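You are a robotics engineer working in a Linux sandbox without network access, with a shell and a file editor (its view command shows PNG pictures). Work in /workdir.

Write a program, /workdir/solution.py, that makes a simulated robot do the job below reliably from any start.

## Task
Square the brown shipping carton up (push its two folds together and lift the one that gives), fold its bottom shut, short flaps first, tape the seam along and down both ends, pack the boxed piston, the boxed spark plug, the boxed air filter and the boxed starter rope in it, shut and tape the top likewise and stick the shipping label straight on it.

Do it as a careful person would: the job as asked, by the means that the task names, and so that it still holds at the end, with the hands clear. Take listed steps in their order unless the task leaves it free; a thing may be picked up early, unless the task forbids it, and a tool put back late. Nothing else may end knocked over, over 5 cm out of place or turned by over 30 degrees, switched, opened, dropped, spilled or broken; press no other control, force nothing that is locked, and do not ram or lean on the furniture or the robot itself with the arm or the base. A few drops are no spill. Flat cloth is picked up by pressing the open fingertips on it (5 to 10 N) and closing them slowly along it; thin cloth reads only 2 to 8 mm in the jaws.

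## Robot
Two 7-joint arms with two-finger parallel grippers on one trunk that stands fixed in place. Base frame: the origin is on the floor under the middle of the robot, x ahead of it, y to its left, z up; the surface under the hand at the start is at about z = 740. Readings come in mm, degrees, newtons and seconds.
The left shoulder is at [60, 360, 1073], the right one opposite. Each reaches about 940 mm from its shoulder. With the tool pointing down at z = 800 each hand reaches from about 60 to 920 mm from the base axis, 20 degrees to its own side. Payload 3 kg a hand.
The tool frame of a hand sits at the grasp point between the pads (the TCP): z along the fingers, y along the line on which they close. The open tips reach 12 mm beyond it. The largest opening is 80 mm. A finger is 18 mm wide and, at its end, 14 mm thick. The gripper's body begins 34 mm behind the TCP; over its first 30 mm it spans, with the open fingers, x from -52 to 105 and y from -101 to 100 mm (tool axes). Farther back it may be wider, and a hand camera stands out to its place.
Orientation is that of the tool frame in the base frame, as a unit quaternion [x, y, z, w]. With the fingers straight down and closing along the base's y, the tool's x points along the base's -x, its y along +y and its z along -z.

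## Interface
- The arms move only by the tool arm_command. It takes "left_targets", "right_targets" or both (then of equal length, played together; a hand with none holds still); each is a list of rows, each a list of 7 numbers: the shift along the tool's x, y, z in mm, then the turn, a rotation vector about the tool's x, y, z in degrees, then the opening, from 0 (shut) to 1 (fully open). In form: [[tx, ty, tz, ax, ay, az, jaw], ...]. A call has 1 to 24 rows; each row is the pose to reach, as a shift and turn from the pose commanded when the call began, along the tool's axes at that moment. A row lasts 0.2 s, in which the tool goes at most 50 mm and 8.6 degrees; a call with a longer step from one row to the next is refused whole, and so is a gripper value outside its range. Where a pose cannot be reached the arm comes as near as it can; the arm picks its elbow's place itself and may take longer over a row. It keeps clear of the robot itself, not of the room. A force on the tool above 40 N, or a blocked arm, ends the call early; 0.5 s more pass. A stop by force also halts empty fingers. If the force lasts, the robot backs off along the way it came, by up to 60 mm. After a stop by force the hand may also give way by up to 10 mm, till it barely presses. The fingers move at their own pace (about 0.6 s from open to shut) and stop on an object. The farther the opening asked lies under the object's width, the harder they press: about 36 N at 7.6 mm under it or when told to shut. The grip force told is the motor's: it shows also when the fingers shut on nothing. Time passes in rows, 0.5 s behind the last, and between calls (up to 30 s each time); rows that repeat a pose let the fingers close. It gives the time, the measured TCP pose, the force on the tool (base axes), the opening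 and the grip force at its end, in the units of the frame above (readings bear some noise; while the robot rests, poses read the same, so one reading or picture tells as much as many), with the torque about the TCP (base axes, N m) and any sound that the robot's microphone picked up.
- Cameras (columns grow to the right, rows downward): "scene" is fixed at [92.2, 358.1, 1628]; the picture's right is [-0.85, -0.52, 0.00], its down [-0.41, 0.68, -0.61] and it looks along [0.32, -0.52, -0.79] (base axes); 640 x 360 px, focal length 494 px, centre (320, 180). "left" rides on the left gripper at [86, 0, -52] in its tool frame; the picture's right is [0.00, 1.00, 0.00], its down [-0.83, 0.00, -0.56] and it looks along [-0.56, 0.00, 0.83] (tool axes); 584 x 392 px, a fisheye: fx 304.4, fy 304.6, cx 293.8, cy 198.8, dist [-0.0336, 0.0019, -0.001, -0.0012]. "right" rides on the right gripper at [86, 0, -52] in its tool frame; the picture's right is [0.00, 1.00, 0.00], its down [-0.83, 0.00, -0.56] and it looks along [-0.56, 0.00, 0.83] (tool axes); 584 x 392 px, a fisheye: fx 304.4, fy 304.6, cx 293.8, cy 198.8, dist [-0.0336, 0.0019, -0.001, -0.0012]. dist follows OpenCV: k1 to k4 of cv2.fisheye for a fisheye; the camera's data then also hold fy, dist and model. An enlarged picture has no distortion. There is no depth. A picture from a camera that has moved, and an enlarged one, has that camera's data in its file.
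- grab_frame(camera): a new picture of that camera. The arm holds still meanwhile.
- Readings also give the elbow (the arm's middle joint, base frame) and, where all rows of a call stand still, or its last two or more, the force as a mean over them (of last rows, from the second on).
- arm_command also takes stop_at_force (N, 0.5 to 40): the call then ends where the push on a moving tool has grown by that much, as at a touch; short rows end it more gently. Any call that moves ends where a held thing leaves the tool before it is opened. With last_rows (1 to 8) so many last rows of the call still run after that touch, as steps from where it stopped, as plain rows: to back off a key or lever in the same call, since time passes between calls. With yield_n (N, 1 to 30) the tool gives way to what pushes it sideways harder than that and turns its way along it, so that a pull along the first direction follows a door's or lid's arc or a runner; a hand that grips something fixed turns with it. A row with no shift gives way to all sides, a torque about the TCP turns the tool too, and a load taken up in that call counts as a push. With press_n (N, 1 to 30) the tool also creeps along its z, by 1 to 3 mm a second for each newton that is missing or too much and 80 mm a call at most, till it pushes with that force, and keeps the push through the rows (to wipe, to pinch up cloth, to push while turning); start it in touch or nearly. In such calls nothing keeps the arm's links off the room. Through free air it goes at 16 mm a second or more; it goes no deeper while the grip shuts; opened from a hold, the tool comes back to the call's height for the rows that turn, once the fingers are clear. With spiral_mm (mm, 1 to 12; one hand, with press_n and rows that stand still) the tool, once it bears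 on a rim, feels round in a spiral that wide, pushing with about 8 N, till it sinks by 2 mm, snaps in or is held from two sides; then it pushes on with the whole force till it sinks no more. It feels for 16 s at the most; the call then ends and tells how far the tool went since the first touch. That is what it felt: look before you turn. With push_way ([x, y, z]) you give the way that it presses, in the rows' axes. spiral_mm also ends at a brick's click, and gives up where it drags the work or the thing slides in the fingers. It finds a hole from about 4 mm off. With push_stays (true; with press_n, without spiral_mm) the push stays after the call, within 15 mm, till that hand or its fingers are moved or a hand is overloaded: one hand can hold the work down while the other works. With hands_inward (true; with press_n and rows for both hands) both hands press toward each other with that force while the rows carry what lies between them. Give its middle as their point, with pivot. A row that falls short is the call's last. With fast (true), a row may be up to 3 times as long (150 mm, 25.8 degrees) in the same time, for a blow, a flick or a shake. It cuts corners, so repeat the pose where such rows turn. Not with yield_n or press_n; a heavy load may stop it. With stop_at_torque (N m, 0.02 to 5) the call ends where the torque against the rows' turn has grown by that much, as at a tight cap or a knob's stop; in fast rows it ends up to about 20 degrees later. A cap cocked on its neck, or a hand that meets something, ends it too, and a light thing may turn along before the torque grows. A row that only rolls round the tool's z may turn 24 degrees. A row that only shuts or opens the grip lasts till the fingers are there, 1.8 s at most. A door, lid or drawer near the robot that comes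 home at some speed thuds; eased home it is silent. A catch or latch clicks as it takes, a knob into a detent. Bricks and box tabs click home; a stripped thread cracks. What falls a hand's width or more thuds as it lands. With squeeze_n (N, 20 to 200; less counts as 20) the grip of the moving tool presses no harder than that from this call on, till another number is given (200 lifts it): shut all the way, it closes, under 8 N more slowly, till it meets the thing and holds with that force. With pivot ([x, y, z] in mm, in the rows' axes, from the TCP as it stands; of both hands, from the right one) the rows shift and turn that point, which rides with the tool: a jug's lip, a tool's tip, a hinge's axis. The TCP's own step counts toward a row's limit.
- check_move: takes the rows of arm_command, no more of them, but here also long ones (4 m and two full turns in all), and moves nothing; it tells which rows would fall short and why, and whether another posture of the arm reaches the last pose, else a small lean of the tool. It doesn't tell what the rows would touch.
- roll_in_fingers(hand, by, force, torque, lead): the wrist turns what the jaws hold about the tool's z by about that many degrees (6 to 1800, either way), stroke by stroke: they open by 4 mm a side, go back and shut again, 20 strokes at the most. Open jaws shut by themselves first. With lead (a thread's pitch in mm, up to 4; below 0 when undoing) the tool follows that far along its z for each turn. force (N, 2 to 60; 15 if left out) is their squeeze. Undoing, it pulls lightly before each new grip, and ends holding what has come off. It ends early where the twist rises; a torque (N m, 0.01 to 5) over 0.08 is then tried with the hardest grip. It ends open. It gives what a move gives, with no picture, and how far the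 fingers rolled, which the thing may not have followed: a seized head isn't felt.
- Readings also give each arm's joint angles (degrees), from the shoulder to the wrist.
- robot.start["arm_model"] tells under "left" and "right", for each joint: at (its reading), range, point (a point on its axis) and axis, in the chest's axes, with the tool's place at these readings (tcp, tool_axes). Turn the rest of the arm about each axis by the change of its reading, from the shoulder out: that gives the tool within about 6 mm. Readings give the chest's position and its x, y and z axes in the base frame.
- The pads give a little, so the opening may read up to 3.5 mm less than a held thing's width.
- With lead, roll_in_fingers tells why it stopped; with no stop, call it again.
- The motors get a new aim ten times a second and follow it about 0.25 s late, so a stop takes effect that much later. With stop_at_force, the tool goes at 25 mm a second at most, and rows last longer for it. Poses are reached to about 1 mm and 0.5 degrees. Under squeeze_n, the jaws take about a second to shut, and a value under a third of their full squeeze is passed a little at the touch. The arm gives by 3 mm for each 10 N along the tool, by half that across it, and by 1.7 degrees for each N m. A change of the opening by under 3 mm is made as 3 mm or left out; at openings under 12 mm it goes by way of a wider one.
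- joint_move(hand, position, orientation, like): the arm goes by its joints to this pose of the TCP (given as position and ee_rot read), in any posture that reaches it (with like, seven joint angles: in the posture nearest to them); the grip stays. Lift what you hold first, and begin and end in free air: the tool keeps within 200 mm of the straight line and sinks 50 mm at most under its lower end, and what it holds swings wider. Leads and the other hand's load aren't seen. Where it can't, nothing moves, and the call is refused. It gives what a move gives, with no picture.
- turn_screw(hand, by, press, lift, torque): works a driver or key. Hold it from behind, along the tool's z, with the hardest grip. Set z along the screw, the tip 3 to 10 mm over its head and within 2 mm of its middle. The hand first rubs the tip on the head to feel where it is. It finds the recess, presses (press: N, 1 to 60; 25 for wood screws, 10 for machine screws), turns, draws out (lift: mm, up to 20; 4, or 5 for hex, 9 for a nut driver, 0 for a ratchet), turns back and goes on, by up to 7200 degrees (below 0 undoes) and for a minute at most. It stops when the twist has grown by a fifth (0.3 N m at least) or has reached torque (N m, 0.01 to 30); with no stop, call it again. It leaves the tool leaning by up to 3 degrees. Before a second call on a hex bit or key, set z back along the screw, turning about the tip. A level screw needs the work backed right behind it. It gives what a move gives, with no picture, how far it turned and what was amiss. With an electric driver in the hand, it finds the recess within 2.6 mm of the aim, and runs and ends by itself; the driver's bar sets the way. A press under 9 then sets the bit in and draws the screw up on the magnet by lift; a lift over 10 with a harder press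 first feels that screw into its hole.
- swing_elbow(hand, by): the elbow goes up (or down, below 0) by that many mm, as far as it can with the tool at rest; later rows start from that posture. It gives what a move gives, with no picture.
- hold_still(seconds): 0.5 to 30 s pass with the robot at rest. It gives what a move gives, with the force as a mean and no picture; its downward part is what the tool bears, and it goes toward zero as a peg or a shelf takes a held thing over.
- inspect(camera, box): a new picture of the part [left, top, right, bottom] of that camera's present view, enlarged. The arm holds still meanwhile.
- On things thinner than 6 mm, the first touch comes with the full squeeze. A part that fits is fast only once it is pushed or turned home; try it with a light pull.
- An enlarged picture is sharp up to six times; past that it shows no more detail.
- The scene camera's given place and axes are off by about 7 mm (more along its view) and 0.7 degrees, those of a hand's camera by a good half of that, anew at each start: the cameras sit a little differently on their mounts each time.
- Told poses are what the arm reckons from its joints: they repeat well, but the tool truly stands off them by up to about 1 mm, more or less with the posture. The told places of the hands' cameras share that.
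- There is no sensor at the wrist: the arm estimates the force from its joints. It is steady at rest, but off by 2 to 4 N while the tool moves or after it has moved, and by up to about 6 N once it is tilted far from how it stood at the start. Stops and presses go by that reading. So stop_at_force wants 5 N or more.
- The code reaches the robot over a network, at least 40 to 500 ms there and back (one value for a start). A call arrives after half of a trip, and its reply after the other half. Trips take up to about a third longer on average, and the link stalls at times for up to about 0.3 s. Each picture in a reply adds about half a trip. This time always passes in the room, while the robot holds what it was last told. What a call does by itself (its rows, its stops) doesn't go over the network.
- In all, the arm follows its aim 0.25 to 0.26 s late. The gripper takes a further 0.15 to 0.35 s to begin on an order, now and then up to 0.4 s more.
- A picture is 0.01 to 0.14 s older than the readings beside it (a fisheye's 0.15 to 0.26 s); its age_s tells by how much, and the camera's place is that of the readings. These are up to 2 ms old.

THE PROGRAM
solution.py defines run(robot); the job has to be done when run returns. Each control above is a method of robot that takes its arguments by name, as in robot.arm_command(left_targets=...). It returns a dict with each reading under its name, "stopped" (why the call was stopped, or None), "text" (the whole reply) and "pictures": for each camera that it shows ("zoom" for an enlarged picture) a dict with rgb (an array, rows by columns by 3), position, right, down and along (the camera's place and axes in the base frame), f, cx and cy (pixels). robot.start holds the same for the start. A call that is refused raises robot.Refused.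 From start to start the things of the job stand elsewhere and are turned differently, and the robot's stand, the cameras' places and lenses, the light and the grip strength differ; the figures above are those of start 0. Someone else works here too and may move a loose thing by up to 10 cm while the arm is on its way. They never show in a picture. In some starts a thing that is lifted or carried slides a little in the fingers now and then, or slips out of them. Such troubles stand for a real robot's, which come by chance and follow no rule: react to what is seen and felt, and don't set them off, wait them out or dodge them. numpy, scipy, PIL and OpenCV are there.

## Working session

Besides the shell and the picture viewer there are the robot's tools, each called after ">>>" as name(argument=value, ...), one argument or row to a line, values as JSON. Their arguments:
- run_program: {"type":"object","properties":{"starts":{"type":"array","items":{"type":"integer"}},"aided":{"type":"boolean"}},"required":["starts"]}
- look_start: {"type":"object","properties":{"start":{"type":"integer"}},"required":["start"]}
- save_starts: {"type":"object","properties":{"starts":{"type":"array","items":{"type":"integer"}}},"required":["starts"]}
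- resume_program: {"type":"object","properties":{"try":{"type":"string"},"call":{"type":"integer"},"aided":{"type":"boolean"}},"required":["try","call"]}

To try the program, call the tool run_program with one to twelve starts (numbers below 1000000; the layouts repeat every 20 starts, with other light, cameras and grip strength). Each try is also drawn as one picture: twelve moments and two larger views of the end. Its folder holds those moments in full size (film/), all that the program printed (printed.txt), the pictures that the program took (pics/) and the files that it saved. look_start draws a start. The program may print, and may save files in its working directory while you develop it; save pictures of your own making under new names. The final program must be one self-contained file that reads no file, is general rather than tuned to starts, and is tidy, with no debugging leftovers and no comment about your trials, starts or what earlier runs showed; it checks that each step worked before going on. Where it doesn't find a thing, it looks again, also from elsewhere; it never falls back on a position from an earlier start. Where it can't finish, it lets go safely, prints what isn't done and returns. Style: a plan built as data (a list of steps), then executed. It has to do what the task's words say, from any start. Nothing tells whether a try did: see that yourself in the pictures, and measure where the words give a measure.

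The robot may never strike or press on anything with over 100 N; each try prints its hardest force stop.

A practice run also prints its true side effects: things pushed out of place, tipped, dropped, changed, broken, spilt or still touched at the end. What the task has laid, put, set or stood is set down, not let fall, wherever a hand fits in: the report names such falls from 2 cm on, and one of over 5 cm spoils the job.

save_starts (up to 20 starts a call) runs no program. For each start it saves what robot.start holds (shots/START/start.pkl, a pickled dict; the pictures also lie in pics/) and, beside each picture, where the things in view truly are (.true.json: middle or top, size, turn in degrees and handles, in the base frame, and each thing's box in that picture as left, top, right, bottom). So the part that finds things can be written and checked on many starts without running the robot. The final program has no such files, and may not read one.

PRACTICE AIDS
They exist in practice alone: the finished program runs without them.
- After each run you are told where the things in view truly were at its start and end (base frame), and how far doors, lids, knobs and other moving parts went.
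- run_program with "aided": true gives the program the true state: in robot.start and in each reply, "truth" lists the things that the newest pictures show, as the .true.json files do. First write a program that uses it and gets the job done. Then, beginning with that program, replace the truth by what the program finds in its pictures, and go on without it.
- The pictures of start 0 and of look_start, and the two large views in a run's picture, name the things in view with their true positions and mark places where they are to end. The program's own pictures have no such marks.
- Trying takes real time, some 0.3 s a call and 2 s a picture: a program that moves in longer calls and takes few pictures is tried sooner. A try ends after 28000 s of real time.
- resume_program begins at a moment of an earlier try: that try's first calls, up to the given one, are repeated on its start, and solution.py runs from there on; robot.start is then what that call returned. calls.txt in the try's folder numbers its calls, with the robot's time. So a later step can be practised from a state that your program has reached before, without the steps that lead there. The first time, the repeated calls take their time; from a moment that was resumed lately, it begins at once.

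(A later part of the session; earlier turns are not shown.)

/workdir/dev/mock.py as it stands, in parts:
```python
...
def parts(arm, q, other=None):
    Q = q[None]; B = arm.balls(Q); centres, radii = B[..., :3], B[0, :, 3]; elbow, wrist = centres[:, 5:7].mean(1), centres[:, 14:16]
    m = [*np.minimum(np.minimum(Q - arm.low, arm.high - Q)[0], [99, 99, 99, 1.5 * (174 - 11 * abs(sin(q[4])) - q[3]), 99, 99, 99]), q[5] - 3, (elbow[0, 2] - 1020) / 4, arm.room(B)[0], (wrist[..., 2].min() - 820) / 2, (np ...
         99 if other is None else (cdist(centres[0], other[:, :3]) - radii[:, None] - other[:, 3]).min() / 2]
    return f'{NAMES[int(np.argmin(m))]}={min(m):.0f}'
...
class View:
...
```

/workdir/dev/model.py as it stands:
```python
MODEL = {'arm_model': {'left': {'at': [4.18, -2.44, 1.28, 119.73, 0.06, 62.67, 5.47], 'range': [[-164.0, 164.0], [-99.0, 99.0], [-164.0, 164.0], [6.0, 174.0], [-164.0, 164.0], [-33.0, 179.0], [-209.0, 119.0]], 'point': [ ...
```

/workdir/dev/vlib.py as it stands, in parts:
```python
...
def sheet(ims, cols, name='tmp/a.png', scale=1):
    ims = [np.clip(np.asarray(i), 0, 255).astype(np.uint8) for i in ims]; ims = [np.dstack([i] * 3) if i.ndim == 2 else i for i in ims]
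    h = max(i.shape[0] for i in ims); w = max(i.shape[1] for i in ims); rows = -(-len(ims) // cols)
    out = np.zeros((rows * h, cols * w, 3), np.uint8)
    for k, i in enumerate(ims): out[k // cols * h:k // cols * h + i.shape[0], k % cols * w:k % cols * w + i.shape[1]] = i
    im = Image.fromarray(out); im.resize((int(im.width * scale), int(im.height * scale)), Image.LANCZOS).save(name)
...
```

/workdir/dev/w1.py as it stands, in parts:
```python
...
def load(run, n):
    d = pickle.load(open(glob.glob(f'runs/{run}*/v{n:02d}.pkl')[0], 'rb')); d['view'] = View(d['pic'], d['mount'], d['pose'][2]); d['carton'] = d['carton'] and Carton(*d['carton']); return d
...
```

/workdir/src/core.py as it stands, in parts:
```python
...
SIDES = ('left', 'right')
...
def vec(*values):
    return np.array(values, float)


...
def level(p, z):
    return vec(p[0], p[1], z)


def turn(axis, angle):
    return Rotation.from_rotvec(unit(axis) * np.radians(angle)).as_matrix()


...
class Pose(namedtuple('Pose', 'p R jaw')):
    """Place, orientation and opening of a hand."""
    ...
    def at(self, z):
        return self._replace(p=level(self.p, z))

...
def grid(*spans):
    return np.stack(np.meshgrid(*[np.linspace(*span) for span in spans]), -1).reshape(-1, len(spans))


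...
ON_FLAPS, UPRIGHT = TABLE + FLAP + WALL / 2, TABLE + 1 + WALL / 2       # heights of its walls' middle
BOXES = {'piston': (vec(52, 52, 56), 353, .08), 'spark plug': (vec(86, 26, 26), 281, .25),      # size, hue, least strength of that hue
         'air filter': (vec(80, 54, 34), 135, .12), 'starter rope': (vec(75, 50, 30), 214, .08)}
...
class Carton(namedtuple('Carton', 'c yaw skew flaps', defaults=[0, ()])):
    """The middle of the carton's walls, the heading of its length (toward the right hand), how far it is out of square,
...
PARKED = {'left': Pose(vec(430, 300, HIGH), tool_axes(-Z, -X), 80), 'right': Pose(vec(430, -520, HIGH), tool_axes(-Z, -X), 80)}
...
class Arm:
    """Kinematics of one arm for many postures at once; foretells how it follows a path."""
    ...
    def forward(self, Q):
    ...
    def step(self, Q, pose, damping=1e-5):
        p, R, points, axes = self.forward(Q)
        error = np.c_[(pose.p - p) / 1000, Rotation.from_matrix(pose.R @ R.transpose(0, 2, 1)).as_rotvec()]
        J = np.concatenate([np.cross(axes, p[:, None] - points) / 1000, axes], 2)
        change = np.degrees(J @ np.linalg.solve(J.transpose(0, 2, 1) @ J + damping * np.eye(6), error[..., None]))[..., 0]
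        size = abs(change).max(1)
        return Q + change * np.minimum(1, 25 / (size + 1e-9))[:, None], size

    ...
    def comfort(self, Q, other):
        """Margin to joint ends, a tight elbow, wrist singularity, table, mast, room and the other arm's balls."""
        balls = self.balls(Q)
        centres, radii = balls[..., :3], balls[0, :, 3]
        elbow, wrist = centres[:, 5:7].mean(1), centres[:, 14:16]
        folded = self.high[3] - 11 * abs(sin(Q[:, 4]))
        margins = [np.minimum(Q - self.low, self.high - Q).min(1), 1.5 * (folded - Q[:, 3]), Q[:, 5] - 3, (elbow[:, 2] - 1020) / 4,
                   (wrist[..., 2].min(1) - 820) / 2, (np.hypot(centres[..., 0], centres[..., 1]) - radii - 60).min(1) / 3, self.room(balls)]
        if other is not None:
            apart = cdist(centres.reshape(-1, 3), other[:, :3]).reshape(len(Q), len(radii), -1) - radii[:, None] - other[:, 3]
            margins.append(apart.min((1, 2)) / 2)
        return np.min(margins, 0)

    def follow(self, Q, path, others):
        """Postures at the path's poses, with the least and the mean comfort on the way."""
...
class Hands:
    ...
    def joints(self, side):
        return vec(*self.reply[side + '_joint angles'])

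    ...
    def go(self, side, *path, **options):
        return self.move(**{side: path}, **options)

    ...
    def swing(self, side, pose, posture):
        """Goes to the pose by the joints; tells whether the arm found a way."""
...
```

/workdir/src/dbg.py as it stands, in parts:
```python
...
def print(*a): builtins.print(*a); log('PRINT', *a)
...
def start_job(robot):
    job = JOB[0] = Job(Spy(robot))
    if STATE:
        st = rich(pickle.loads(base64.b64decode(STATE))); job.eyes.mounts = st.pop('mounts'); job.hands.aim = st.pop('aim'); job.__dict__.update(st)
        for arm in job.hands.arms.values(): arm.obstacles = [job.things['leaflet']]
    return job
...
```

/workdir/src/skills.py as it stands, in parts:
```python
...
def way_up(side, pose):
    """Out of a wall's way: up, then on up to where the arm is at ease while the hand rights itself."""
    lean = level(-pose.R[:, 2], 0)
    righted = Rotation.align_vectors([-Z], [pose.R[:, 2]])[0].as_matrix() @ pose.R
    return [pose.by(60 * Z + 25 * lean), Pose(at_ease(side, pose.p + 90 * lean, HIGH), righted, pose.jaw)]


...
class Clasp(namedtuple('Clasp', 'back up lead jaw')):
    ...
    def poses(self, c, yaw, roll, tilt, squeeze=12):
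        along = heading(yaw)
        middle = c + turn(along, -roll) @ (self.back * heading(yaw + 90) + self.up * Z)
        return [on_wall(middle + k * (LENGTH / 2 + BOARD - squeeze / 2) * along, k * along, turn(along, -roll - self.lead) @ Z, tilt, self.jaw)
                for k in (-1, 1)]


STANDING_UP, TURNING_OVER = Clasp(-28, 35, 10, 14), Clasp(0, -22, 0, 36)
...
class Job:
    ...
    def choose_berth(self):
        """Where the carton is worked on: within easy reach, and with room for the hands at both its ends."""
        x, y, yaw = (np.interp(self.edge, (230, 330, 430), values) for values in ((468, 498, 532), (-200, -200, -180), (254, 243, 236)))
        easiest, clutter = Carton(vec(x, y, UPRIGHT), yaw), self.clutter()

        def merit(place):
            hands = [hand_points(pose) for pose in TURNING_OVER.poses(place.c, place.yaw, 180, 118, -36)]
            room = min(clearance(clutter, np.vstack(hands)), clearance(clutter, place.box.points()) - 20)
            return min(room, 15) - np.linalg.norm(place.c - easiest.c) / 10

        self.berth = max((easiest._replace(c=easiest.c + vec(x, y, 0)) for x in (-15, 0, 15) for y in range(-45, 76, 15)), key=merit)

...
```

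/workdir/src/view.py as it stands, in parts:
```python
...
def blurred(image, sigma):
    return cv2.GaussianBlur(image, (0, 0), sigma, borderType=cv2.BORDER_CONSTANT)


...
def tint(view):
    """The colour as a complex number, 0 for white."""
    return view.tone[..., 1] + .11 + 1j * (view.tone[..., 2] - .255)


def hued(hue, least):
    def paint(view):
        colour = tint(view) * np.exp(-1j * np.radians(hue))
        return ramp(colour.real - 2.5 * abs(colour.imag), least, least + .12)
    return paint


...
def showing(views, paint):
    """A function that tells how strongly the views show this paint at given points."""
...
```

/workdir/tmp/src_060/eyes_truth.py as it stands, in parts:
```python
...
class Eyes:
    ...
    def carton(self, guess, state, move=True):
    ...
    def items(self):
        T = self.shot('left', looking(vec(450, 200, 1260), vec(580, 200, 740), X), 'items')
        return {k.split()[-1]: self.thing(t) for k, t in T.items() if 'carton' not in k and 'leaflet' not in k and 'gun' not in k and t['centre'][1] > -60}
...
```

```bash
cd /workdir && head -c 1500 runs/061_start311/calls.txt; echo; for s in 311 307 319; do awk '/== 8 turn/,/== 9/' runs/061_start$s/log.txt | grep -E "jm|transport|approach" | cut -c1-200; done; ls runs/061_start311 | head -80 | tr '\n' ' '
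```

```text
1 2.6 s arm_command
2 3.7 s hold_still
3 3.7 s grab_frame
4 8.1 s arm_command
5 9.2 s hold_still
6 9.2 s grab_frame
7 11.7 s arm_command
8 12.7 s hold_still
9 12.8 s grab_frame
10 15.1 s arm_command
11 16.1 s hold_still
12 16.2 s grab_frame
13 19.7 s arm_command
14 22.5 s arm_command
15 23.6 s hold_still
16 23.6 s grab_frame
17 27.9 s arm_command
18 29.0 s hold_still
19 29.1 s grab_frame
20 31.6 s arm_command
21 32.6 s hold_still
22 32.7 s grab_frame
23 34.4 s arm_command
24 35.4 s hold_still
25 35.5 s grab_frame
26 40.5 s arm_command
27 51.1 s arm_command
28 52.2 s hold_still
29 52.2 s grab_frame
30 62.6 s arm_command
31 66.0 s arm_command
32 68.4 s arm_command
33 70.1 s arm_command
34 71.3 s arm_command
35 73.0 s arm_command
36 75.6 s arm_command
37 76.8 s arm_command
38 79.7 s arm_command
39 82.5 s arm_command
40 85.5 s arm_command
41 86.5 s hold_still
42 86.6 s grab_frame
43 91.3 s arm_command
44 94.6 s joint_move
45 96.3 s arm_command
46 98.8 s arm_command
47 100.0 s arm_command
48 101.1 s arm_command
49 102.3 s arm_command
50 104.2 s arm_command
51 106.4 s arm_command
52 111.8 s arm_command
53 116.3 s arm_command
54 118.1 s arm_command
55 121.2 s arm_command
56 124.2 s arm_command
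57 128.6 s arm_command
58 130.5 s arm_command
59 134.1 s arm_command
60 136.2 s arm_command
61 137.6 s arm_command
62 139.9 s arm_command
63 142.9 s arm_command
64 144.0 s hold_still
65 144.0 s grab_frame
66 149.2 s arm_command
67 152.1 s arm_command
68 154.3 s arm_command
69 156.1 s arm_comma
   jm right [ -3. -32.   0. 141.  -0.  71. -70.]
  . #250 approach+5 | l z916 d[-0.7 -0.1  0. ] F[-1.3 -1.5  0.4] w36.0 | r z916 d[ 0.5 -0.1  0.2] F[-1.2  2.2  3.5] w35.8
  . #251 transport+6 | l z856 d[-0.9 -0.4 -0.2] F[0.3 1.3 1.6] w36.0 | r z857 d[ 0.  -0.1  0.5] F[0.1 2.8 4.4] w35.8
  . #252 transport+8 | l z856 d[ 2.   5.7 -0.2] F[ 2.7 12.4  1.4] w36.2 | r z856 d[-1.2 -5.   0.1] F[ -5.5 -11.3   3.2] w36.2
  . #255 transport+11 | l z825 d[4.8 5.1 3.1] F[ 6.7 10.   8.8] w36.0 | r z824 d[-1.8 -3.5  1.6] F[-6.8 -5.3  7.5] w35.8
  . #256 transport+16 | l z815 d[4.7 5.1 3.6] F[ 6.9 10.1  8.3] w36.0 | r z812 d[-2.1 -3.5  0.9] F[-6.2 -6.7  9.3] w35.8
  . #257 transport+17 | l z811 d[-1.  -0.  -0.3] F[-0.5 -0.5  1.6] w36.0 | r z811 d[-0.2  0.2  0.1] F[-1.   4.1  3. ] w35.8
   jm left [ 10. -33.  -0. 142.  -0.  71.  10.]
   jm right [ 14.  -0.   4.  96.   9. 112.  19.]
   jm right [-26. -35.  21. 141.  12.  72. -70.]
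  . #218 approach+5 | l z919 d[-1.  -0.8  3.1] F[-3.2  0.6  3.5] w36.2 | r z917 d[0.  0.1 0.9] F[-1.4 -0.7 -1.1] w36.2
  . #219 transport+6 | l z858 d[-1.5 -1.2  1.4] F[-2.4  2.5  3.3] w36.2 | r z857 d[0.4 0.3 0.6] F[ 0.  -0.4 -0.5] w36.2
  . #220 transport+8 | l z857 d[3.1 6.3 1.3] F[ 3.5 14.3  1.3] w36.5 | r z856 d[-1.8 -4.6  0.1] F[ -6.6 -12.6  -1.6] w36.5
  . #223 transport+11 | l z828 d[4.8 6.3 5.4] F[ 4.3 13.3 13.3] w36.2 | r z823 d[-2.4 -3.7  1.2] F[-7.4 -8.6  4.9] w36.2
  . #224 transport+16 | l z818 d[5.2 5.8 6.8] F[ 7.2 13.2 15.2] w36.2 | r z813 d[-2.1 -3.8  1.6] F[ -9.7 -11.7   5.6] w36.2
  . #225 transport+17 | l z811 d[-1.4 -1.1  0.2] F[-2.3  1.8  2.5] w36.2 | r z810 d[-0.1 -0.3 -0.6] F[-1.8 -0.7 -0.9] w36.2
   jm left [ 10. -33.  -0. 142.  -0.  71.   9.]
   jm right [ 16.   9.   1.  84.   9. 114.  19.]
   jm right [-14. -33.   8. 141.   5.  71. -72.]
  . #227 approach+5 | l z917 d[-1.9 -1.7  0.6] F[ 1.3 -0.7  0.2] w36.3 | r z916 d[0.  0.2 0.2] F[-0.2  1.8  1.3] w36.5
  . #228 transport+6 | l z857 d[-2.5 -1.5  0.5] F[ 1.2 -0.1  2.6] w36.3 | r z856 d[ 0.5  0.3 -0.3] F[0.3 1.4 2.3] w36.5
  . #229 transport+8 | l z857 d[2.  5.6 0.9] F[ 6.2 16.3  0.2] w36.7 | r z856 d[-0.8 -5.5  0.1] F[ -3.6 -12.9   1.2] w37.0
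  . #232 transport+11 | l z827 d[5.  5.2 4.8] F[7.2 9.4 7.5] w36.5 | r z824 d[-2.  -3.5  1.8] F[ -5.5 -10.1   7.6] w36.5
  . #233 transport+16 | l z816 d[4.9 5.4 4.7] F[ 9.7 12.4  8. ] w36.5 | r z812 d[-2.2 -3.6  1.4] F[-5.  -9.5  6.3] w36.3
  . #234 transport+17 | l z812 d[-2.5 -1.8  0.9] F[ 1.3 -1.2  2. ] w36.3 | r z811 d[0.1 0.5 0.1] F[1.7 2.  2.4] w36.5
   jm left [ 10. -33.  -0. 142.  -0.  71.  10.]
   jm right [ 15.   6.   2.  88.   8. 113.  18.]
calls.txt film film.png hold_shut23.png hold_shut47.png log.txt pics printed.txt roll_tape23.png roll_tape47.png s00.pkl s01.pkl s02.pkl s03.pkl s04.pkl s05.pkl s06.pkl s07.pkl s08.pkl s09.pkl s10.pkl s11.pkl s12.pkl s13.pkl s14.pkl s15.pkl s16.pkl s17.pkl s18.pkl s19.pkl s20.pkl solution.py take_gun19.png take_gun23.png take_gun47.png v01.pkl v02.pkl v03.pkl v04.pkl v05.pkl v06.pkl v07.pkl v08.pkl v09.pkl v10.pkl v11.pkl v12.pkl v13.pkl v14.pkl v15.pkl v16.pkl v17.pkl v18.pkl v19.pkl v20.pkl v21.pkl v22.pkl v23.pkl v24.pkl v25.pkl v26.pkl v27.pkl v28.pkl v29.pkl v30.pkl v31.pkl v32.pkl v33.pkl v34.pkl v35.pkl v36.pkl v37.pkl v38.pkl v39.pkl v40.pkl v41.pkl v42.pkl v43.pkl v44.pkl v45.pkl 
```

```bash
cd /workdir && export OMP_NUM_THREADS=1 OPENBLAS_NUM_THREADS=1; python3 tmp/k3.py | cut -c1-200; cat > tmp/k4.py <<'E'
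import os; os.chdir('/workdir')
for f in ('core', 'view', 'find', 'skills'): exec(open(f'src/{f}.py').read())
exec(open('dev/model.py').read())
np.set_printoptions(precision=0, suppress=True, linewidth=200)
arm = Arm(MODEL, 'right')
for name, q0, c, yaw in (('311', (-3,-32,0,141,0,71,-70), vec(498,-185,0), 241), ('307', (-26,-35,21,141,12,72,-70), vec(532,-180,0), 236), ('319', (-14,-33,8,141,5,71,-72), vec(515,-190,0), 238.5)):
    goal = level(c, UPRIGHT); cc = level(c, ON_FLAPS)
    stages = [(cc + lift * Z, yaw, 0, 47) for lift in (0, 40)] + [(level(goal, ON_FLAPS + 55), yaw, roll, 55 + roll / 3) for roll in range(0, 181, 30)] + [(goal + lift * Z, yaw, 180, 118) for lift in (10, -1)]
    path = [TURNING_OVER.poses(*stages[0], -36)[1]] + [TURNING_OVER.poses(*s)[1] for s in stages] + [TURNING_OVER.poses(*stages[-1], -36)[1]]
    path = [*way_up('right', path[0])[::-1], *path, *way_up('right', path[-1])]
    Q = vec(*q0)[None]
    for _ in range(9): Q, s = arm.step(Q, path[0])
    tr, *_ = arm.follow(Q, path, [None] * len(path))
    print(name); print(tr[0][[1,5,9,10,11,12,15,16]])
E
python3 tmp/k4.py
```

```text
safe (42, -69, -87, 160, -91, 47, -156) shoulder [127. 196. 266.] column [215. 266. 336.] wrist [ 270. -562. 1081.] 292.0 elbow [-103. -618. 1190.]
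safe (53, -71, -69, 160, -80, 57, -142) shoulder [135. 197. 262.] column [244. 314. 395.] wrist [ 307. -484. 1166.] 292.0 elbow [ -52. -637. 1204.]
ok (32, -74, -70, 162, -73, 56, -164) shoulder [126. 187. 252.] column [236. 306. 388.] wrist [ 241. -557. 1158.] 281.0 elbow [-150. -583. 1187.]
edge (33, -72, -77, 164, -81, 51, -162) shoulder [109. 174. 241.] column [211. 275. 354.] wrist [ 242. -553. 1121.] 269.0 elbow [-143. -588. 1188.]
pred bad (35, -69, -86, 164, -89, 46, -159) shoulder [106. 173. 242.] column [194. 249. 322.] wrist [ 242. -559. 1079.] 269.0 elbow [-133. -595. 1191.]
dodged (26, -32, -74, 166, -62, 12, -171) shoulder [107. 168. 233.] column [191. 247. 321.] wrist [ 239. -546. 1079.] 258.0 elbow [ -38. -496. 1353.]
blocked (27, -25, -74, 167, -57, 5, -175) shoulder [104. 164. 229.] column [182. 236. 309.] wrist [ 239. -538. 1066.] 252.0 elbow [  -5. -482. 1369.]
std (0, -30, 0, 169, 0, 60, 20) shoulder [176. 165. 167.] column [163. 209. 281.] wrist [ 288. -360. 1152.] 241.0 elbow [ -26. -360. 1388.]
std (0, -30, 30, 169, 40, 60, 20) shoulder [195. 162. 140.] column [186. 208. 264.] wrist [ 260. -242. 1136.] 241.0 elbow [ -36. -319. 1382.]
311
[[  35.  -23.  -46.  168.   69.   30. -133.]
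 [  49.  -16.  -55.  163.   88.   37. -148.]
 [  44.    1.  -65.  166.  102.   86.  -47.]
 [  41.  -19.  -58.  168.  100.   56.  -13.]
 [  39.  -22.  -51.  165.   85.   44.   33.]
 [  45.   22.  -53.  158.  109.   76.   14.]
 [  50.    2.  -69.  163.   91.   63.   18.]
 [  -2.  -32.   -3.  141.   -2.   71.  115.]]
307
[[  -1.  -14.   -4.  164.   88.   39. -138.]
 [   2.   -7.   -3.  161.  101.   45. -148.]
 [  -6.    1.  -10.  166.  112.   83.  -48.]
 [  -3.   -9.   -7.  167.  115.   65.  -11.]
 [  -2.  -12.   -5.  163.  100.   54.   32.]
 [  -2.   14.   -5.  156.  112.   59.   11.]
 [  -5.    1.  -10.  162.  100.   58.   18.]
 [ -23.  -34.   17.  141.   10.   72.  112.]]
319
[[  17.  -16.  -26.  165.   79.   36. -137.]
 [  21.   -9.  -27.  162.   94.   44. -148.]
 [  14.    1.  -34.  166.  105.   85.  -47.]
 [  16.  -11.  -31.  168.  107.   64.  -11.]
 [  17.  -15.  -28.  164.   92.   52.   32.]
 [  18.   16.  -28.  157.  108.   65.   13.]
 [  16.    2.  -34.  162.   94.   61.   19.]
 [ -11.  -32.    5.  141.    3.   71.  114.]]
```

```bash
cd /workdir && cat > tmp/x3.py <<'E'
def run(robot):
    job = start_job(robot); hands = job.hands
    for side in SIDES:
        arm = hands.arms[side]
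        for q3, q5 in ((0, 90), (0, -90), (-60, 90), (-60, -90), (50, 70), (50, -70)):
            if side == 'left' and q3 == -60: q3 = -30
            out = []
            def fk(q):
                p, R, *_ = arm.forward(q[None]); return Pose(p[0], R[0], 80)
            q = vec(-q3 * .7, -25, q3, 152, q5, 50, -40)
            if not hands.swing(side, fk(q), q): out.append('refused'); continue
            q = hands.joints(side)
            for q4 in (160, 163, 166, 169, 172):
                q[3] = q4
                try: hands.go(side, fk(q), speed=10)
                except Trouble as t: out.append('STOP ' + str(t)[30:70]); break
                Q = hands.joints(side); out.append(f'{Q[3]:.0f}/{Q[2]:.0f}/{Q[4]:.0f}')
            print(side, q3, q5, f'z{fk(q).p[2]:.0f}', *out)
            q = hands.joints(side); q[3] = 145
            try: hands.go(side, fk(q))
            except Trouble as t: print(t)
        hands.swing(side, PARKED[side], arm.at)
E
src/mk -x tmp/x3.py
```

```text
ok 1699 lines
```

>>> run_program(
  starts=[7],
)

```text
start 7: the program ran to its end; ended at 190 s after 86 calls; force stops 0; side effects: none; picture: runs/065_start7/film.png
truly, at the start (base frame, mm): brown shipping carton middle [630.0, -45.0, 742.0], turned -90.0 degrees; boxed piston middle [482.0, 267.0, 768.0], turned -86.0 degrees; brown shipping carton inside top [585.0, -45.0, 828.0], turned -90.0 degrees; boxed spark plug middle [600.0, 364.0, 753.0], turned -82.0 degrees; boxed air filter middle [566.0, 221.0, 757.0], turned -174.0 degrees; boxed starter rope middle [736.0, 314.0, 755.0], turned 76.0 degrees; shipping label middle [770.0, 200.0, 815.0], turned -90.0 degrees; brown shipping carton back bottom flap middle [536.0, -215.0, 752.0], turned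 to 0.0 degrees (shut 90.0, open 0.0); brown shipping carton back wall middle [630.0, -215.0, 752.0], turned to 178.0 degrees (shut 90.0, open 0.0); brown shipping carton front bottom flap middle [536.0, -45.0, 742.0], turned to 0.0 degrees (shut 90.0, open 0.0); brown shipping carton left bottom flap middle [540.0, -10.0, 749.0], turned to 0.0 degrees (shut 90.0, open 0.0); brown shipping carton back top flap middle [724.0, -215.0, 752.0], turned to 0.0 degrees (shut 90.0, open 0.0); brown shipping carton left wall middle [630.0, -10.0, 749.0], turned to 2.0 degrees (shut 90.0, open 0.0); label feeder middle [796.0, 200.0, 777.0], turned -90.0 degrees; brown shipping carton front top flap middle [724.0, -45.0, 742.0], turned to 0.0 degrees (shut 90.0, open 0.0); brown shipping carton left top flap middle [720.0, -10.0, 749.0], turned to 0.0 degrees (shut 90.0, open 0.0)
truly, at the end (base frame, mm): brown shipping carton middle [630.0, -45.0, 742.0], turned -90.0 degrees; boxed piston middle [482.0, 267.0, 768.0], turned -86.0 degrees; brown shipping carton inside top [585.0, -45.0, 828.0], turned -90.0 degrees; boxed spark plug middle [600.0, 364.0, 753.0], turned -82.0 degrees; boxed air filter middle [566.0, 221.0, 757.0], turned -174.0 degrees; boxed starter rope middle [736.0, 314.0, 755.0], turned 76.0 degrees; shipping label middle [770.0, 200.0, 815.0], turned -90.0 degrees; red tape gun middle [644.0, -456.0, 769.0], turned 2.0 degrees
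truly, parts that move: brown shipping carton back bottom flap turns from 90 (shut) to 0 (open) degrees: 0 at the start, 0 to 0 on the way, 0 at the end; brown shipping carton back wall turns from 90 (shut) to 0 (open) degrees: 178 at the start, 178 to 178 on the way, 178 at the end; brown shipping carton front bottom flap turns from 90 (shut) to 0 (open) degrees: 0 at the start, 0 to 0 on the way, 0 at the end; brown shipping carton left bottom flap turns from 90 (shut) to 0 (open) degrees: 0 at the start, 0 to 0 on the way, 0 at the end; brown shipping carton back top flap turns from 90 (shut) to 0 (open) degrees: 0 at the start, 0 to 0 on the way, 0 at the end; brown shipping carton left wall turns from 90 (shut) to 0 (open) degrees: 2 at the start, 2 to 2 on the way, 2 at the end; brown shipping carton front top flap turns from 90 (shut) to 0 (open) degrees: 0 at the start, 0 to 0 on the way, 0 at the end; brown shipping carton left top flap turns from 90 (shut) to 0 (open) degrees: 0 at the start, 0 to 0 on the way, 0 at the end
left 0 90 z948 160/-1/90 163/-1/90 166/-1/90 169/-1/90 172/-1/90
left 0 -90 z950 160/2/-90 163/2/-90 166/2/-90 169/2/-90 172/2/-90
left -30 90 z956 160/-30/90 163/-30/90 166/-29/90 169/-29/90 172/-29/90
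left -30 -90 z913 160/-28/-90 163/-28/-90 166/-28/-89 169/-28/-89 172/-27/-89
left 50 70 z867 160/47/69 163/48/69 166/48/69 169/47/69 172/48/70
left 50 -70 z928 160/48/-71 163/48/-71 166/48/-71 169/38/-74 172/28/-76
right 0 90 z949 160/-1/90 163/-1/90 166/-1/90 169/-1/90 172/-1/90
right 0 -90 z949 160/1/-90 163/1/-90 166/2/-90 169/2/-90 172/2/-90
right -60 90 z934 160/-58/91 163/-58/91 166/-58/90 169/-58/91 172/-58/90
right -60 -90 z859 160/-59/-90 163/-58/-90 166/-58/-90 169/-45/-87 172/-35/-85
right 50 70 z866 160/47/68 163/48/69 166/48/68 169/48/69 172/47/68
right 50 -70 z929 160/48/-70 163/48/-71 166/48/-71 169/38/-74 171/28/-76
```

```bash
cd /workdir && sed -i 's/((468, 498, 532), (-200, -200, -180), (254, 243, 236))/((452, 498, 532), (-200, -200, -180), (250, 241, 236))/; ' src/skills.py && sed -i 's/folded = self.high\[3\] - 11 \* abs(sin(Q\[:, 4\]))/folded = self.high[3] + 11 * np.minimum(0, sin(Q[:, 4])) * abs(sin(Q[:, 2]))/' src/core.py && sed -i 's/174 - 11 \* abs(sin(q\[4\]))/174 + 11 * min(0, sin(q[4])) * abs(sin(q[2]))/' dev/mock.py && time dev/mall 330
```

```text
0 e280 t953 c388 cpu41 [ 421. -218.]271>[30. 30.]271 L[82] berth[ 475. -200.] L[82]
1 e280 t961 c392 cpu41 [ 385. -178.]280>[60.  0.]272 squup[l2 r8 a46 f197 l:starter rope20 j3] L[82] berth[ 475. -200.] L[82]
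2 e230 t950 c386 cpu46 [ 413. -197.]279>[60.  0.]272 L[87, 60] berth[ 452. -200.] L[88]
3 e330 t974 c398 cpu47 [ 517. -138.]278>[-75. -15.]260 L[77] berth[ 498. -200.] DRAG air filter L[77]
4 e380 t951 c386 cpu45 [ 579. -206.]263>[-45.  15.]254 L[83] berth[ 515. -190.] L[83]
5 e280 t953 c389 cpu41 [ 390. -152.]270>[60.  0.]272 squup[l4 r5 a46 f136 l:piston4 j3] L[74] berth[ 475. -200.] L[74]
6 e330 t961 c389 cpu39 [ 561. -156.]350>[0. 0.]266 squup[l17 r9 a26 f2 l:feeder14 j2] L[83] berth[ 498. -200.] L[83]
7 e430 t944 c383 cpu31 [ 630. -130.]270>[-15.   0.]270 L[75] berth[ 532. -180.] L[77]
8 e280 t949 c387 cpu29 [ 471. -199.]262>[-15.   0.]272 L[82] berth[ 475. -200.] L[82]
9 e380 t954 c389 cpu27 [ 561. -173.]241>[0. 0.]254 L[83] berth[ 515. -190.] L[83]
10 e330 t928 c379 cpu42 [ 476. -167.]258>[0. 0.]258 L[83] berth[ 498. -200.] L[83]
11 e330 t949 c386 cpu38 [568. -65.]287>[-15. -15.]272 L[70] berth[ 483. -185.] L[71]
12 e380 t974 c396 cpu43 [ 565. -184.]297>[0. 0.]278 L[83] berth[ 515. -190.] DRAG spark plug pacspaplu[l17 r36 a127 f244 l:starter rope1 j3] L[83]
13 e380 t942 c384 cpu45 [ 580. -180.]270>[0. 0.]270 L[83] berth[ 515. -190.] DRAG spark plug pacspaplu[l19 r36 a127 f207 l:label1 j1] L[83]
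14 e380 t951 c386 cpu41 [ 663. -184.]266>[-45.   0.]266 L[83] berth[ 515. -190.] L[83]
15 e380 t954 c388 cpu35 [ 539. -165.]257>[45. 45.]257 L[77] berth[ 515. -190.] L[77]
16 e280 t960 c392 cpu38 [ 422. -222.]265>[75. 30.]272 L[82] berth[ 475. -200.] L[82]
17 e380 t954 c390 cpu28 [ 494. -177.]276>[0. 0.]260 L[83] berth[ 515. -190.] L[83]
18 e380 t959 c389 cpu31 [ 565. -215.]282>[-45. -45.]254 L[83] berth[ 515. -190.] L[83]
19 e380 t971 c395 cpu34 [ 600. -174.]253>[-15. -15.]272 L[83] berth[ 515. -190.] DRAG starter rope pacstarop[l10 r36 a145 f203 l:label5 j3] L[83]
real	6m33.346s
user	12m42.450s
sys	0m2.270s
```

```bash
cd /workdir && grep -v '^  \. ' runs/061_start218/log.txt | awk '/== 7/,0' | cut -c1-190 | head -50; cat tmp/show.py; cat dev/vlib.py | head -40
```

```text
== 7 tape the bottom [301s] #133 real 353
   v17 carton .23,.95/.31,1.00 [ 513.8 -175.5] 243.4 err [0.3 2. ] 0.4 skew -2 [ 80. 110.  45.  43.] |  -117 90 bb=44 fb=44 lb=88 lw=88 rb=88 rw=88 2s
   v18 gun .75,1.00 [ 557.5 -524.6] 1.7 err [ 0.  -0.4] -0.3 0s
   jm right [  63.  -62.  -66.  132.  -63.   63. -159.]
   v19 gun .71,1.00 [ 555.3 -529.9] 1.6 err [-2.2 -5.7] -0.4 0s
   MOVED red tape gun [ 594. -506.  769.] [593.0, -506.0, 1270.0] 2.0 0
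   gun in hand (array([36.6, 17.7,  0.3]), 2.0, 0)
   jm right [-33.  44.  88.  87.  20.  99. -94.]
   MOVED red tape gun [ 593. -506. 1270.] [607.0, 12.0, 1011.0] -177.0 90
   gun in hand (array([36.4, 17.6, -0.1]), -177.0, 90)
   > #166 heard: rip, rip
   > #167 heard: rip
   > #168 heard: rip
   > #172 heard: rip, rip, rip
   > #173 heard: rip, rip
   > #178 heard: rip
   > #182 heard: rip
   > #186 heard: snap
   MOVED red tape gun [ 607.   12. 1011.] [418.0, -367.0, 1138.0] 62.0 90
   gun in hand (array([37.2, 18. , -0.2]), 62.0, 90)
   jm left [ 11. -33.  -2. 142.  -1.  71.  10.]
   > #195 heard: thud
   STOP #195 stopped in row 16 (right hand): the held thing left the tool; the commanded pose is now the measured one
   @ ['tape', 'put_back', 'go', 'move', 'move']
PRINT Trying to tape the bottom: stopped in row 16 (right hand): the held thing left the tool; the commanded pose is now the measured one.
   jm right [-26. -28.   3. 138.   1.  70. -25.]
   v20 shut_carton .24,1.00 [ 514.9 -175.3] 243.3 err [0.4 0.9] -0.7 skew -1 [ 80. 110.  45.  43.] |  -116 90 bb=90 fb=90 lb=90 lw=88 rb=90 rw=88 0s
   v20 taped 1.0 [27. 27. 25. 25. 25. 26. 26. 27. 26. 28. 28. 29.]
   MOVED red tape gun [ 418. -367. 1138.] [555.0, -686.0, 767.0] -14.0 176
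   v21 taped 1.0 [20. 20. 21. 21. 20. 20. 21. 21. 21. 19. 18. 19.]
   v22 taped 1.0 [22. 28. 34. 31. 27. 27. 27. 25. 27. 29. 30. 27.]
== 8 turn the carton upright [466s] #210 real 592
   v23 shut_carton .24,1.00 [ 515.2 -175.1] 243.5 err [0.7 1.2] -0.5 skew -2 [ 80. 110.  45.  43.] |  -116 90 bb=90 fb=90 lb=90 lw=88 rb=90 rw=88 0s
   jm left [ 10. -33.  -0. 142.  -0.  71.  10.]
   jm right [  8.   6.   9.  88.   8. 114.  18.]
   v24 carton .26,1.00 [ 515.5 -188.3] 237.2 err [1.7 2. ] 0.2 skew 0 [] |  -123 90 lw=88 rw=88 0s
== 9 pack the piston [520s] #231 real 650
   v25 box piston .45,.88 [518.1  66.9] -21.5 err [1.1 0.9] -3.5 0s
   v25 box starter rope .58,.93 [639.3 109.2] -40.6 err [3.3 0.2] -1.6 0s
   v25 box spark plug .36,.89 [430.9 213.1] 65.7 err [-1.1  3.1] -0.3 0s
   v25 box air filter .18,.00 NONE  0s
   v26 box piston .57,1.00 [521.1  66.7] -18.8 err [4.1 0.7] -0.8 0s
   jm left [  8. -33.   1. 142.   1.  71.   8.]
   MOVED boxed piston [517.  66. 768.] [478.0, -165.0, 771.0] -30.0 0
   v27 carton .27,1.00 [ 515.4 -189. ] 237.6 err [1.7 1.3] 0.6 skew 1 [] |  -123 90 lw=88 rw=88 0s
== 10 pack the spark plug [578s] #259 real 702
   v28 box spark plug .48,.82 [432.3 209.9] 65.3 err [ 0.3 -0.1] -0.7 0s
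   v28 box starter rope .52,.86 [640.5 105.4] -37.7 err [ 4.5 -3.6] 1.3 0s
   v28 box air filter .59,.67 [691.2 246.8] 3.5 err [ 5.2 -0.2] -1.5 0s
   jm left [ -14.  -33.   30.  137.   16.   72. -108.]
"""usage: tmp/show.py run cols scale names...: montage of saved views"""
import sys, glob, pickle, os
exec(open('/workdir/dev/vlib.py').read())
d = glob.glob(f'runs/{sys.argv[1]}*')[0]
ims = [pickle.load(open(f'{d}/{n}.pkl' if os.path.exists(f'{d}/{n}.pkl') else f'{d}/w_{n}.pkl', 'rb'))['pic']['rgb'] for n in sys.argv[4:]]
sheet(ims, int(sys.argv[2]), scale=float(sys.argv[3]))
"""offline vision helpers: DATA[n][view] = (pic, truth, pose)"""
import sys, os, pickle, glob, json, time
os.chdir('/workdir')
for f in ('core','view','find'): exec(open(f'src/{f}.py').read())
from PIL import Image, ImageDraw
np.set_printoptions(precision=1, suppress=True, linewidth=200)
log = print
DATA = {int(f.split('start')[1][:3]) - 100: pickle.load(open(f, 'rb')) for f in sorted(glob.glob('runs/*_start1[01][0-9]/survey.pkl'))}
TRUE = {int(k): v for k, v in json.load(open('dev/extra.json')).items()}
def sheet(ims, cols, name='tmp/a.png', scale=1):
    ims = [np.clip(np.asarray(i), 0, 255).astype(np.uint8) for i in ims]; ims = [np.dstack([i] * 3) if i.ndim == 2 else i for i in ims]
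    h = max(i.shape[0] for i in ims); w = max(i.shape[1] for i in ims); rows = -(-len(ims) // cols)
    out = np.zeros((rows * h, cols * w, 3), np.uint8)
    for k, i in enumerate(ims): out[k // cols * h:k // cols * h + i.shape[0], k % cols * w:k % cols * w + i.shape[1]] = i
    im = Image.fromarray(out); im.resize((int(im.width * scale), int(im.height * scale)), Image.LANCZOS).save(name)
def draw(view, shape, scale=2, crop=None):
    im = cv2.resize(view.picture['rgb'], None, fx=scale, fy=scale, interpolation=cv2.INTER_CUBIC)
    solid = shape.shape[2] == 3; L = (borders(shape) if solid else shape)[0]
    P = (L[:, :1] + L[:, 1:] * np.linspace(.03, .97, 14)[:, None]).reshape(1, -1, 3)
    ok = view.sees(P, shape)[0] if solid else np.ones(P.shape[1], bool); u, v = view.pixels(P[0])
    for a, b in zip(u[ok], v[ok]): cv2.circle(im, (int((a + .5) * scale), int((b + .5) * scale)), 1, (0, 255, 255), -1)
    if crop: a, b = int(np.clip(u.mean() * scale - crop, 0, im.shape[1] - 2 * crop)), int(np.clip(v.mean() * scale - crop, 0, im.shape[0] - 2 * crop)); im = im[b:b + 2 * crop, a:a + 2 * crop]
    return im
one = lambda P: [np.array([p]) for p in P]
_fit = fit; FITS = []
def fit(views, shape, *a):
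    f = _fit(views, shape, *a); FITS.append((f, shape(*f.values[:, None]))); return f
def scores():
    s = '/'.join(f'{f.edges:.2f},{f.paint:.2f}' for f, _ in FITS).replace('0.', '.'); FITS.clear(); return s
```

```bash
cd /workdir && grep -v '^  \. ' runs/061_start218/log.txt | awk '/== 17/,0' | cut -c1-190 | head -20; python3 tmp/show.py 061_start218 2 1 v18 v19 v44 v45
```

```text
== 17 tape the top [861s] #400 real 991
   v41 carton .20,.95/.26,1.00 [ 512.4 -184.7] 235.1  skew -1 [78. 80. 45. 42.] | bt=44 ft=44 lt=87 lw=90 rt=87 2s
   v42 gun .02,1.00 NONE  0s
   v42 gun .30,1.00 NONE  0s
   v43 gun .03,1.00 NONE  0s
   v43 gun .31,1.00 NONE  0s
   v44 gun .03,1.00 NONE  0s
   v44 gun .31,1.00 NONE  0s
   @ ['tape', 'g', 'take_gun', 'see', 'find']
PRINT Trying to tape the top: the tape gun is not to be seen.
   v45 shut_carton .17,.97 [ 511.3 -185.7] 235.4  skew -1 [78. 80. 45. 42.] | bt=44 ft=44 lt=87 lw=90 rt=87 0s
   v45 taped 0.0 [  -8.   -9.   -8.   -9. -200.  -99. -104. -192.   -1.    4.    8.   10.]
   @ ['check_taped', 'require']
PRINT Trying to tape the top: the seam is not taped.
   v46 carton .20,.95/.26,1.00 [ 511.9 -184.6] 235.1  skew -1 [80. 79. 45. 42.] | bt=44 ft=44 lt=87 lw=90 rt=87 2s
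   v47 gun .02,1.00 NONE  0s
   v47 gun .30,1.00 NONE  0s
   v48 gun .02,1.00 NONE  0s
   v48 gun .31,1.00 NONE  1s
   v49 gun .03,1.00 NONE  0s
```

View /workdir/tmp/a.png

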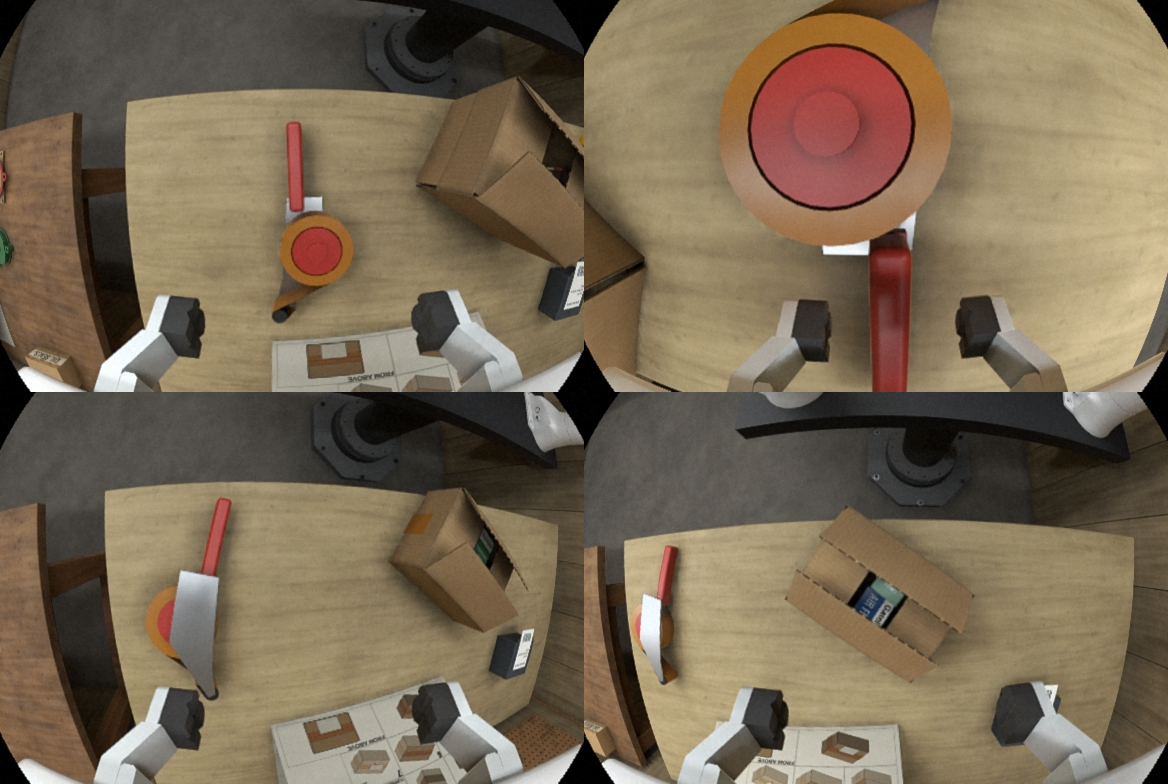

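```bash
cd /workdir && cat > tmp/h1.py <<'E'
exec(open('/workdir/dev/vlib.py').read())
def shows_inside(view, carton, name):
    spots = carton.c + grid((-105, 105, 43), (-70, 70, 29), (0, 0, 1)) @ turn(Z, carton.yaw).T
    return showing([view], hued(*BOXES[name][1:]))(spots).sum() * 25
for d in sorted(glob.glob('runs/06[01]_start*') + glob.glob('runs/058_start*')):
    last = {}
    for f in sorted(glob.glob(d + '/v*.pkl')):
        v = pickle.load(open(f, 'rb'))
        if ('pack' in v['step'] or 'upright' in v['step']) and v['pose'][0][2] > 1200 and v['pose'][0][1] < -50: last[v['step']] = v
    print(d[5:], end=' ')
    for step, v in last.items():
        view = View(v['pic'], v['mount']); c = Carton(*v['carton'])
        print(step.split()[-1][:4], np.array([int(shows_inside(view, c, n)) for n in BOXES]), end=' ')
    print()
E
python3 tmp/h1.py
```

```text
058_start202 upri [0 0 0 0] 
058_start207 upri [0 0 0 0] 
058_start218 upri [0 0 0 0] 
058_start219 upri [0 0 0 0] 
060_start218 
061_start218 upri [0 0 0 0] pist [1548    0    0    0] plug [1676 1399    0    0] filt [1651   12 2165    0] rope [ 151    0 1743 1916] 
061_start302 
061_start307 upri [0 0 0 0] pist [1670    0    0    0] plug [1732 1475    0    0] filt [1824   44 2263    0] rope [   0    2 2184 1223] 
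061_start311 upri [0 0 0 0] pist [74  0  0  0] plug [ 132 1343    0    0] filt [  0  20 234   0] rope [  0  43 159   8] 
061_start312 
061_start319 upri [0 0 0 0] pist [1496    0    0    0] plug [1492 1253    0    0] filt [1611    0 2203    0] rope [   0    0 1911 1975] 
```

```bash
cd /workdir && grep -v '^  \. ' runs/061_start311/log.txt | awk '/== 9/,/== 13/' | grep -E "carton|==" | cut -c1-150; python3 - <<'E'
exec(open('/workdir/dev/vlib.py').read())
ims=[]
for d in ('061_start311','061_start319'):
    last={}
    for f in sorted(glob.glob('runs/'+d + '/v*.pkl')):
        v = pickle.load(open(f, 'rb'))
        if ('pack' in v['step']) and v['pose'][0][2] > 1200 and v['pose'][0][1] < -50: last[v['step']] = v
    ims+=[v['pic']['rgb'][100:300,190:400] for v in last.values()]
sheet(ims,4,scale=1.3)
E
```

```text
== 9 pack the piston [538s] #264 real 639
   v31 carton .31,1.00 [ 480.6 -184.3] 239.9 err [-0.7 -0.6] -0.1 skew 1 [] |  -120 90 lw=88 rw=88 0s
== 10 pack the spark plug [592s] #292 real 696
   v34 carton .29,1.00 [ 480.4 -184.1] 240.2 err [-0.8 -0.3] 0.2 skew 0 [] |  -120 90 lw=88 rw=88 0s
== 11 pack the air filter [643s] #320 real 746
   v37 carton .29,.97 [ 480.6 -184.3] 240.2 err [-0.6 -0.5] 0.2 skew 0 [] |  -120 90 lw=88 rw=88 0s
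== 12 pack the starter rope [691s] #348 real 793
   v40 carton .29,.97 [ 480.9 -184.3] 239.7 err [-0.4 -0.5] -0.3 skew 1 [] |  -120 90 lw=88 rw=88 0s
== 13 fold the first short top flap [742s] #376 real 845
```

View /workdir/tmp/a.png

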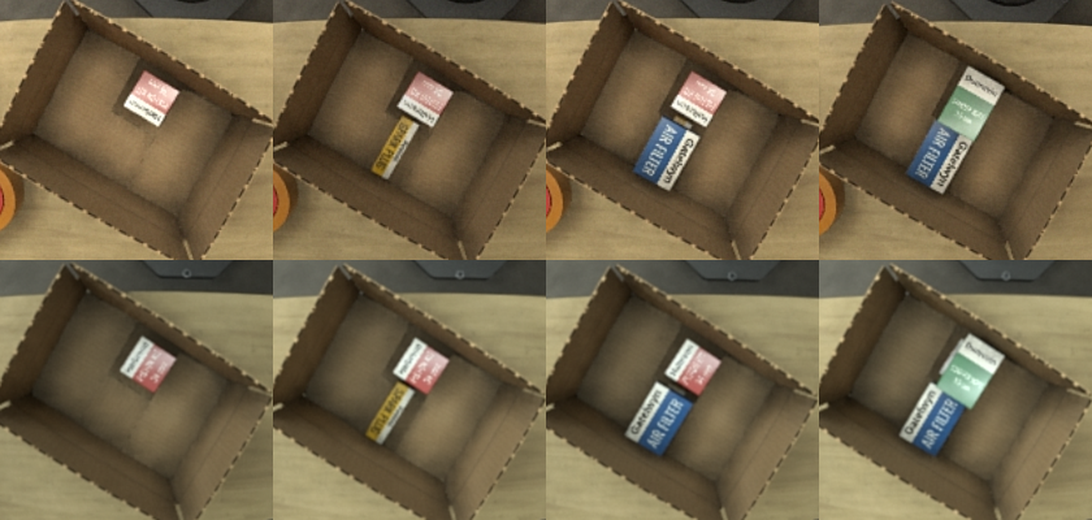

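```bash
cd /workdir && cat > tmp/h2.py <<'E'
exec(open('/workdir/dev/vlib.py').read())
for d in ('061_start311','061_start319', '061_start307', '061_start218'):
    for f in sorted(glob.glob('runs/'+d + '/v*.pkl')):
        v = pickle.load(open(f, 'rb'))
        if ('pack' in v['step']) and v['pose'][0][2] > 1200 and v['pose'][0][1] < -50:
            view = View(v['pic'], v['mount']); n = v['step'][9:]; t = v['T'].get('boxed ' + n)
            if not t: print(d, n, 'no truth'); continue
            P = vec(*t['centre']) + (grid((-.4, .4, 15), (-.4, .4, 15), (.5, .5, 1)) * t['size']) @ turn(Z, t['yaw']).T
            T = tint(view); c = view.at(np.float32(np.dstack([T.real, T.imag])), P); c = c[:, 0] + 1j * c[:, 1]
            s = c[abs(c) > np.percentile(abs(c), 65)].mean(); w = c[abs(c) < np.percentile(abs(c), 15)].mean()
            print(d[4:], n[:6], f'hue {np.degrees(np.angle(s)) % 360:.0f}/{BOXES[n][1]} sat {abs(s):.2f} white {w:.2f}', 'ref', (view.colour - view.tone)[200, 300].round(2).tolist())
E
python3 tmp/h2.py | cut -c1-130
```

```text
start311 piston hue 336/353 sat 0.29 white 0.04-0.11j ref [4.980000019073486, 0.07999999821186066, -0.1899999976158142]
start311 spark  hue 286/281 sat 0.89 white 0.08-0.18j ref [4.880000114440918, 0.07000000029802322, -0.1899999976158142]
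start311 air fi hue 165/135 sat 0.16 white -0.07-0.02j ref [4.809999942779541, 0.07999999821186066, -0.17000000178813934]
start311 starte hue 244/214 sat 0.33 white 0.06-0.19j ref [4.900000095367432, 0.07000000029802322, -0.17000000178813934]
start319 piston hue 356/353 sat 0.36 white 0.01-0.02j ref [5.0, 0.03999999910593033, -0.2800000011920929]
start319 spark  hue 285/281 sat 0.77 white 0.04-0.08j ref [4.949999809265137, 0.029999999329447746, -0.3199999928474426]
start319 air fi hue 136/135 sat 0.45 white 0.01-0.03j ref [5.019999980926514, 0.10999999940395355, -0.25999999046325684]
start319 starte hue 215/214 sat 0.25 white 0.02-0.03j ref [5.119999885559082, 0.05000000074505806, -0.2800000011920929]
start307 piston hue 355/353 sat 0.41 white -0.00-0.01j ref [5.190000057220459, 0.11999999731779099, -0.27000001072883606]
start307 spark  hue 285/281 sat 0.76 white 0.04-0.08j ref [5.199999809265137, 0.10999999940395355, -0.27000001072883606]
start307 air fi hue 135/135 sat 0.44 white 0.01-0.04j ref [5.099999904632568, 0.17000000178813934, -0.30000001192092896]
start307 starte hue 217/214 sat 0.22 white -0.01-0.01j ref [5.210000038146973, 0.12999999523162842, -0.2800000011920929]
start218 piston hue 359/353 sat 0.34 white 0.00-0.01j ref [5.070000171661377, 0.09000000357627869, -0.25999999046325684]
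start218 spark  hue 285/281 sat 0.88 white 0.04-0.09j ref [5.070000171661377, 0.09000000357627869, -0.25]
start218 air fi hue 136/135 sat 0.47 white 0.02-0.05j ref [5.130000114440918, 0.10000000149011612, -0.27000001072883606]
start218 starte hue 213/214 sat 0.27 white 0.02-0.03j ref [5.079999923706055, 0.10000000149011612, -0.25]
```

```bash
cd /workdir && cat > tmp/h3.py <<'E'
exec(open('/workdir/dev/vlib.py').read())
def old(view):
    wood = view.colour[(view.usable > 0) & (view.colour[..., 0] > 4.4) & (abs(view.colour[..., 2] + .32) < .2)]
    return np.median(wood[wood[:, 1] <= np.percentile(wood[:, 1], 40)], 0)
def new(view):
    c = blurred(view.colour, 1)
    wood = c[(view.usable > 0) & (c[..., 0] > 4.4) & (abs(c[..., 2] + .35) < .25)]
    wood = wood[abs(wood[:, 2] - np.percentile(wood[:, 2], 35)) < .08]
    return np.median(wood[wood[:, 1] <= np.percentile(wood[:, 1], 40)], 0)
for d in sorted(glob.glob('runs/061_start*') + glob.glob('runs/058_start*')):
    R = {'l': [], 'r': []}
    for f in sorted(glob.glob(d + '/v*.pkl')):
        v = pickle.load(open(f, 'rb')); view = View(v['pic'], v['mount'])
        if f.endswith('v01.pkl'): mr = v['pic']['f']
        R['r' if v['pic']['f'] == mr else 'l'].append(np.r_[old(view), new(view)])
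    for k, r in R.items():
        r = np.array(r) * 100; m = np.median(r, 0)
        print(d[5:], k, len(r), 'old', m[:3].round(), 'dev', (r - m).min(0)[:3].round(), (r - m).max(0)[:3].round(), ' new', m[3:].round(), 'dev', (r - m).min(0)[3:].round(), (r - m).max(0)[3:].round())
E
python3 tmp/h3.py | sed 's/\.//g; s/  */ /g'
```

```text
numpy/_core/fromnumeric.py:3860: RuntimeWarning: Mean of empty slice.
  return _methods._mean(a, axis=axis, dtype=dtype,
numpy/_core/_methods.py:144: RuntimeWarning: invalid value encountered in scalar divide
  ret = ret.dtype.type(ret / rcount)
Traceback (most recent call last):
  File "/workdir/tmp/h3.py", line 18, in <module>
    print(d[5:], k, len(r), 'old', m[:3].round(), 'dev', (r - m).min(0)[:3].round(), (r - m).max(0)[:3].round(), ' new', m[3:].round(), 'dev', (r - m).min(0)[3:].round(), (r - m).max(0)[3:].round())
                                   ~^^^^
IndexError: invalid index to scalar variable.
```

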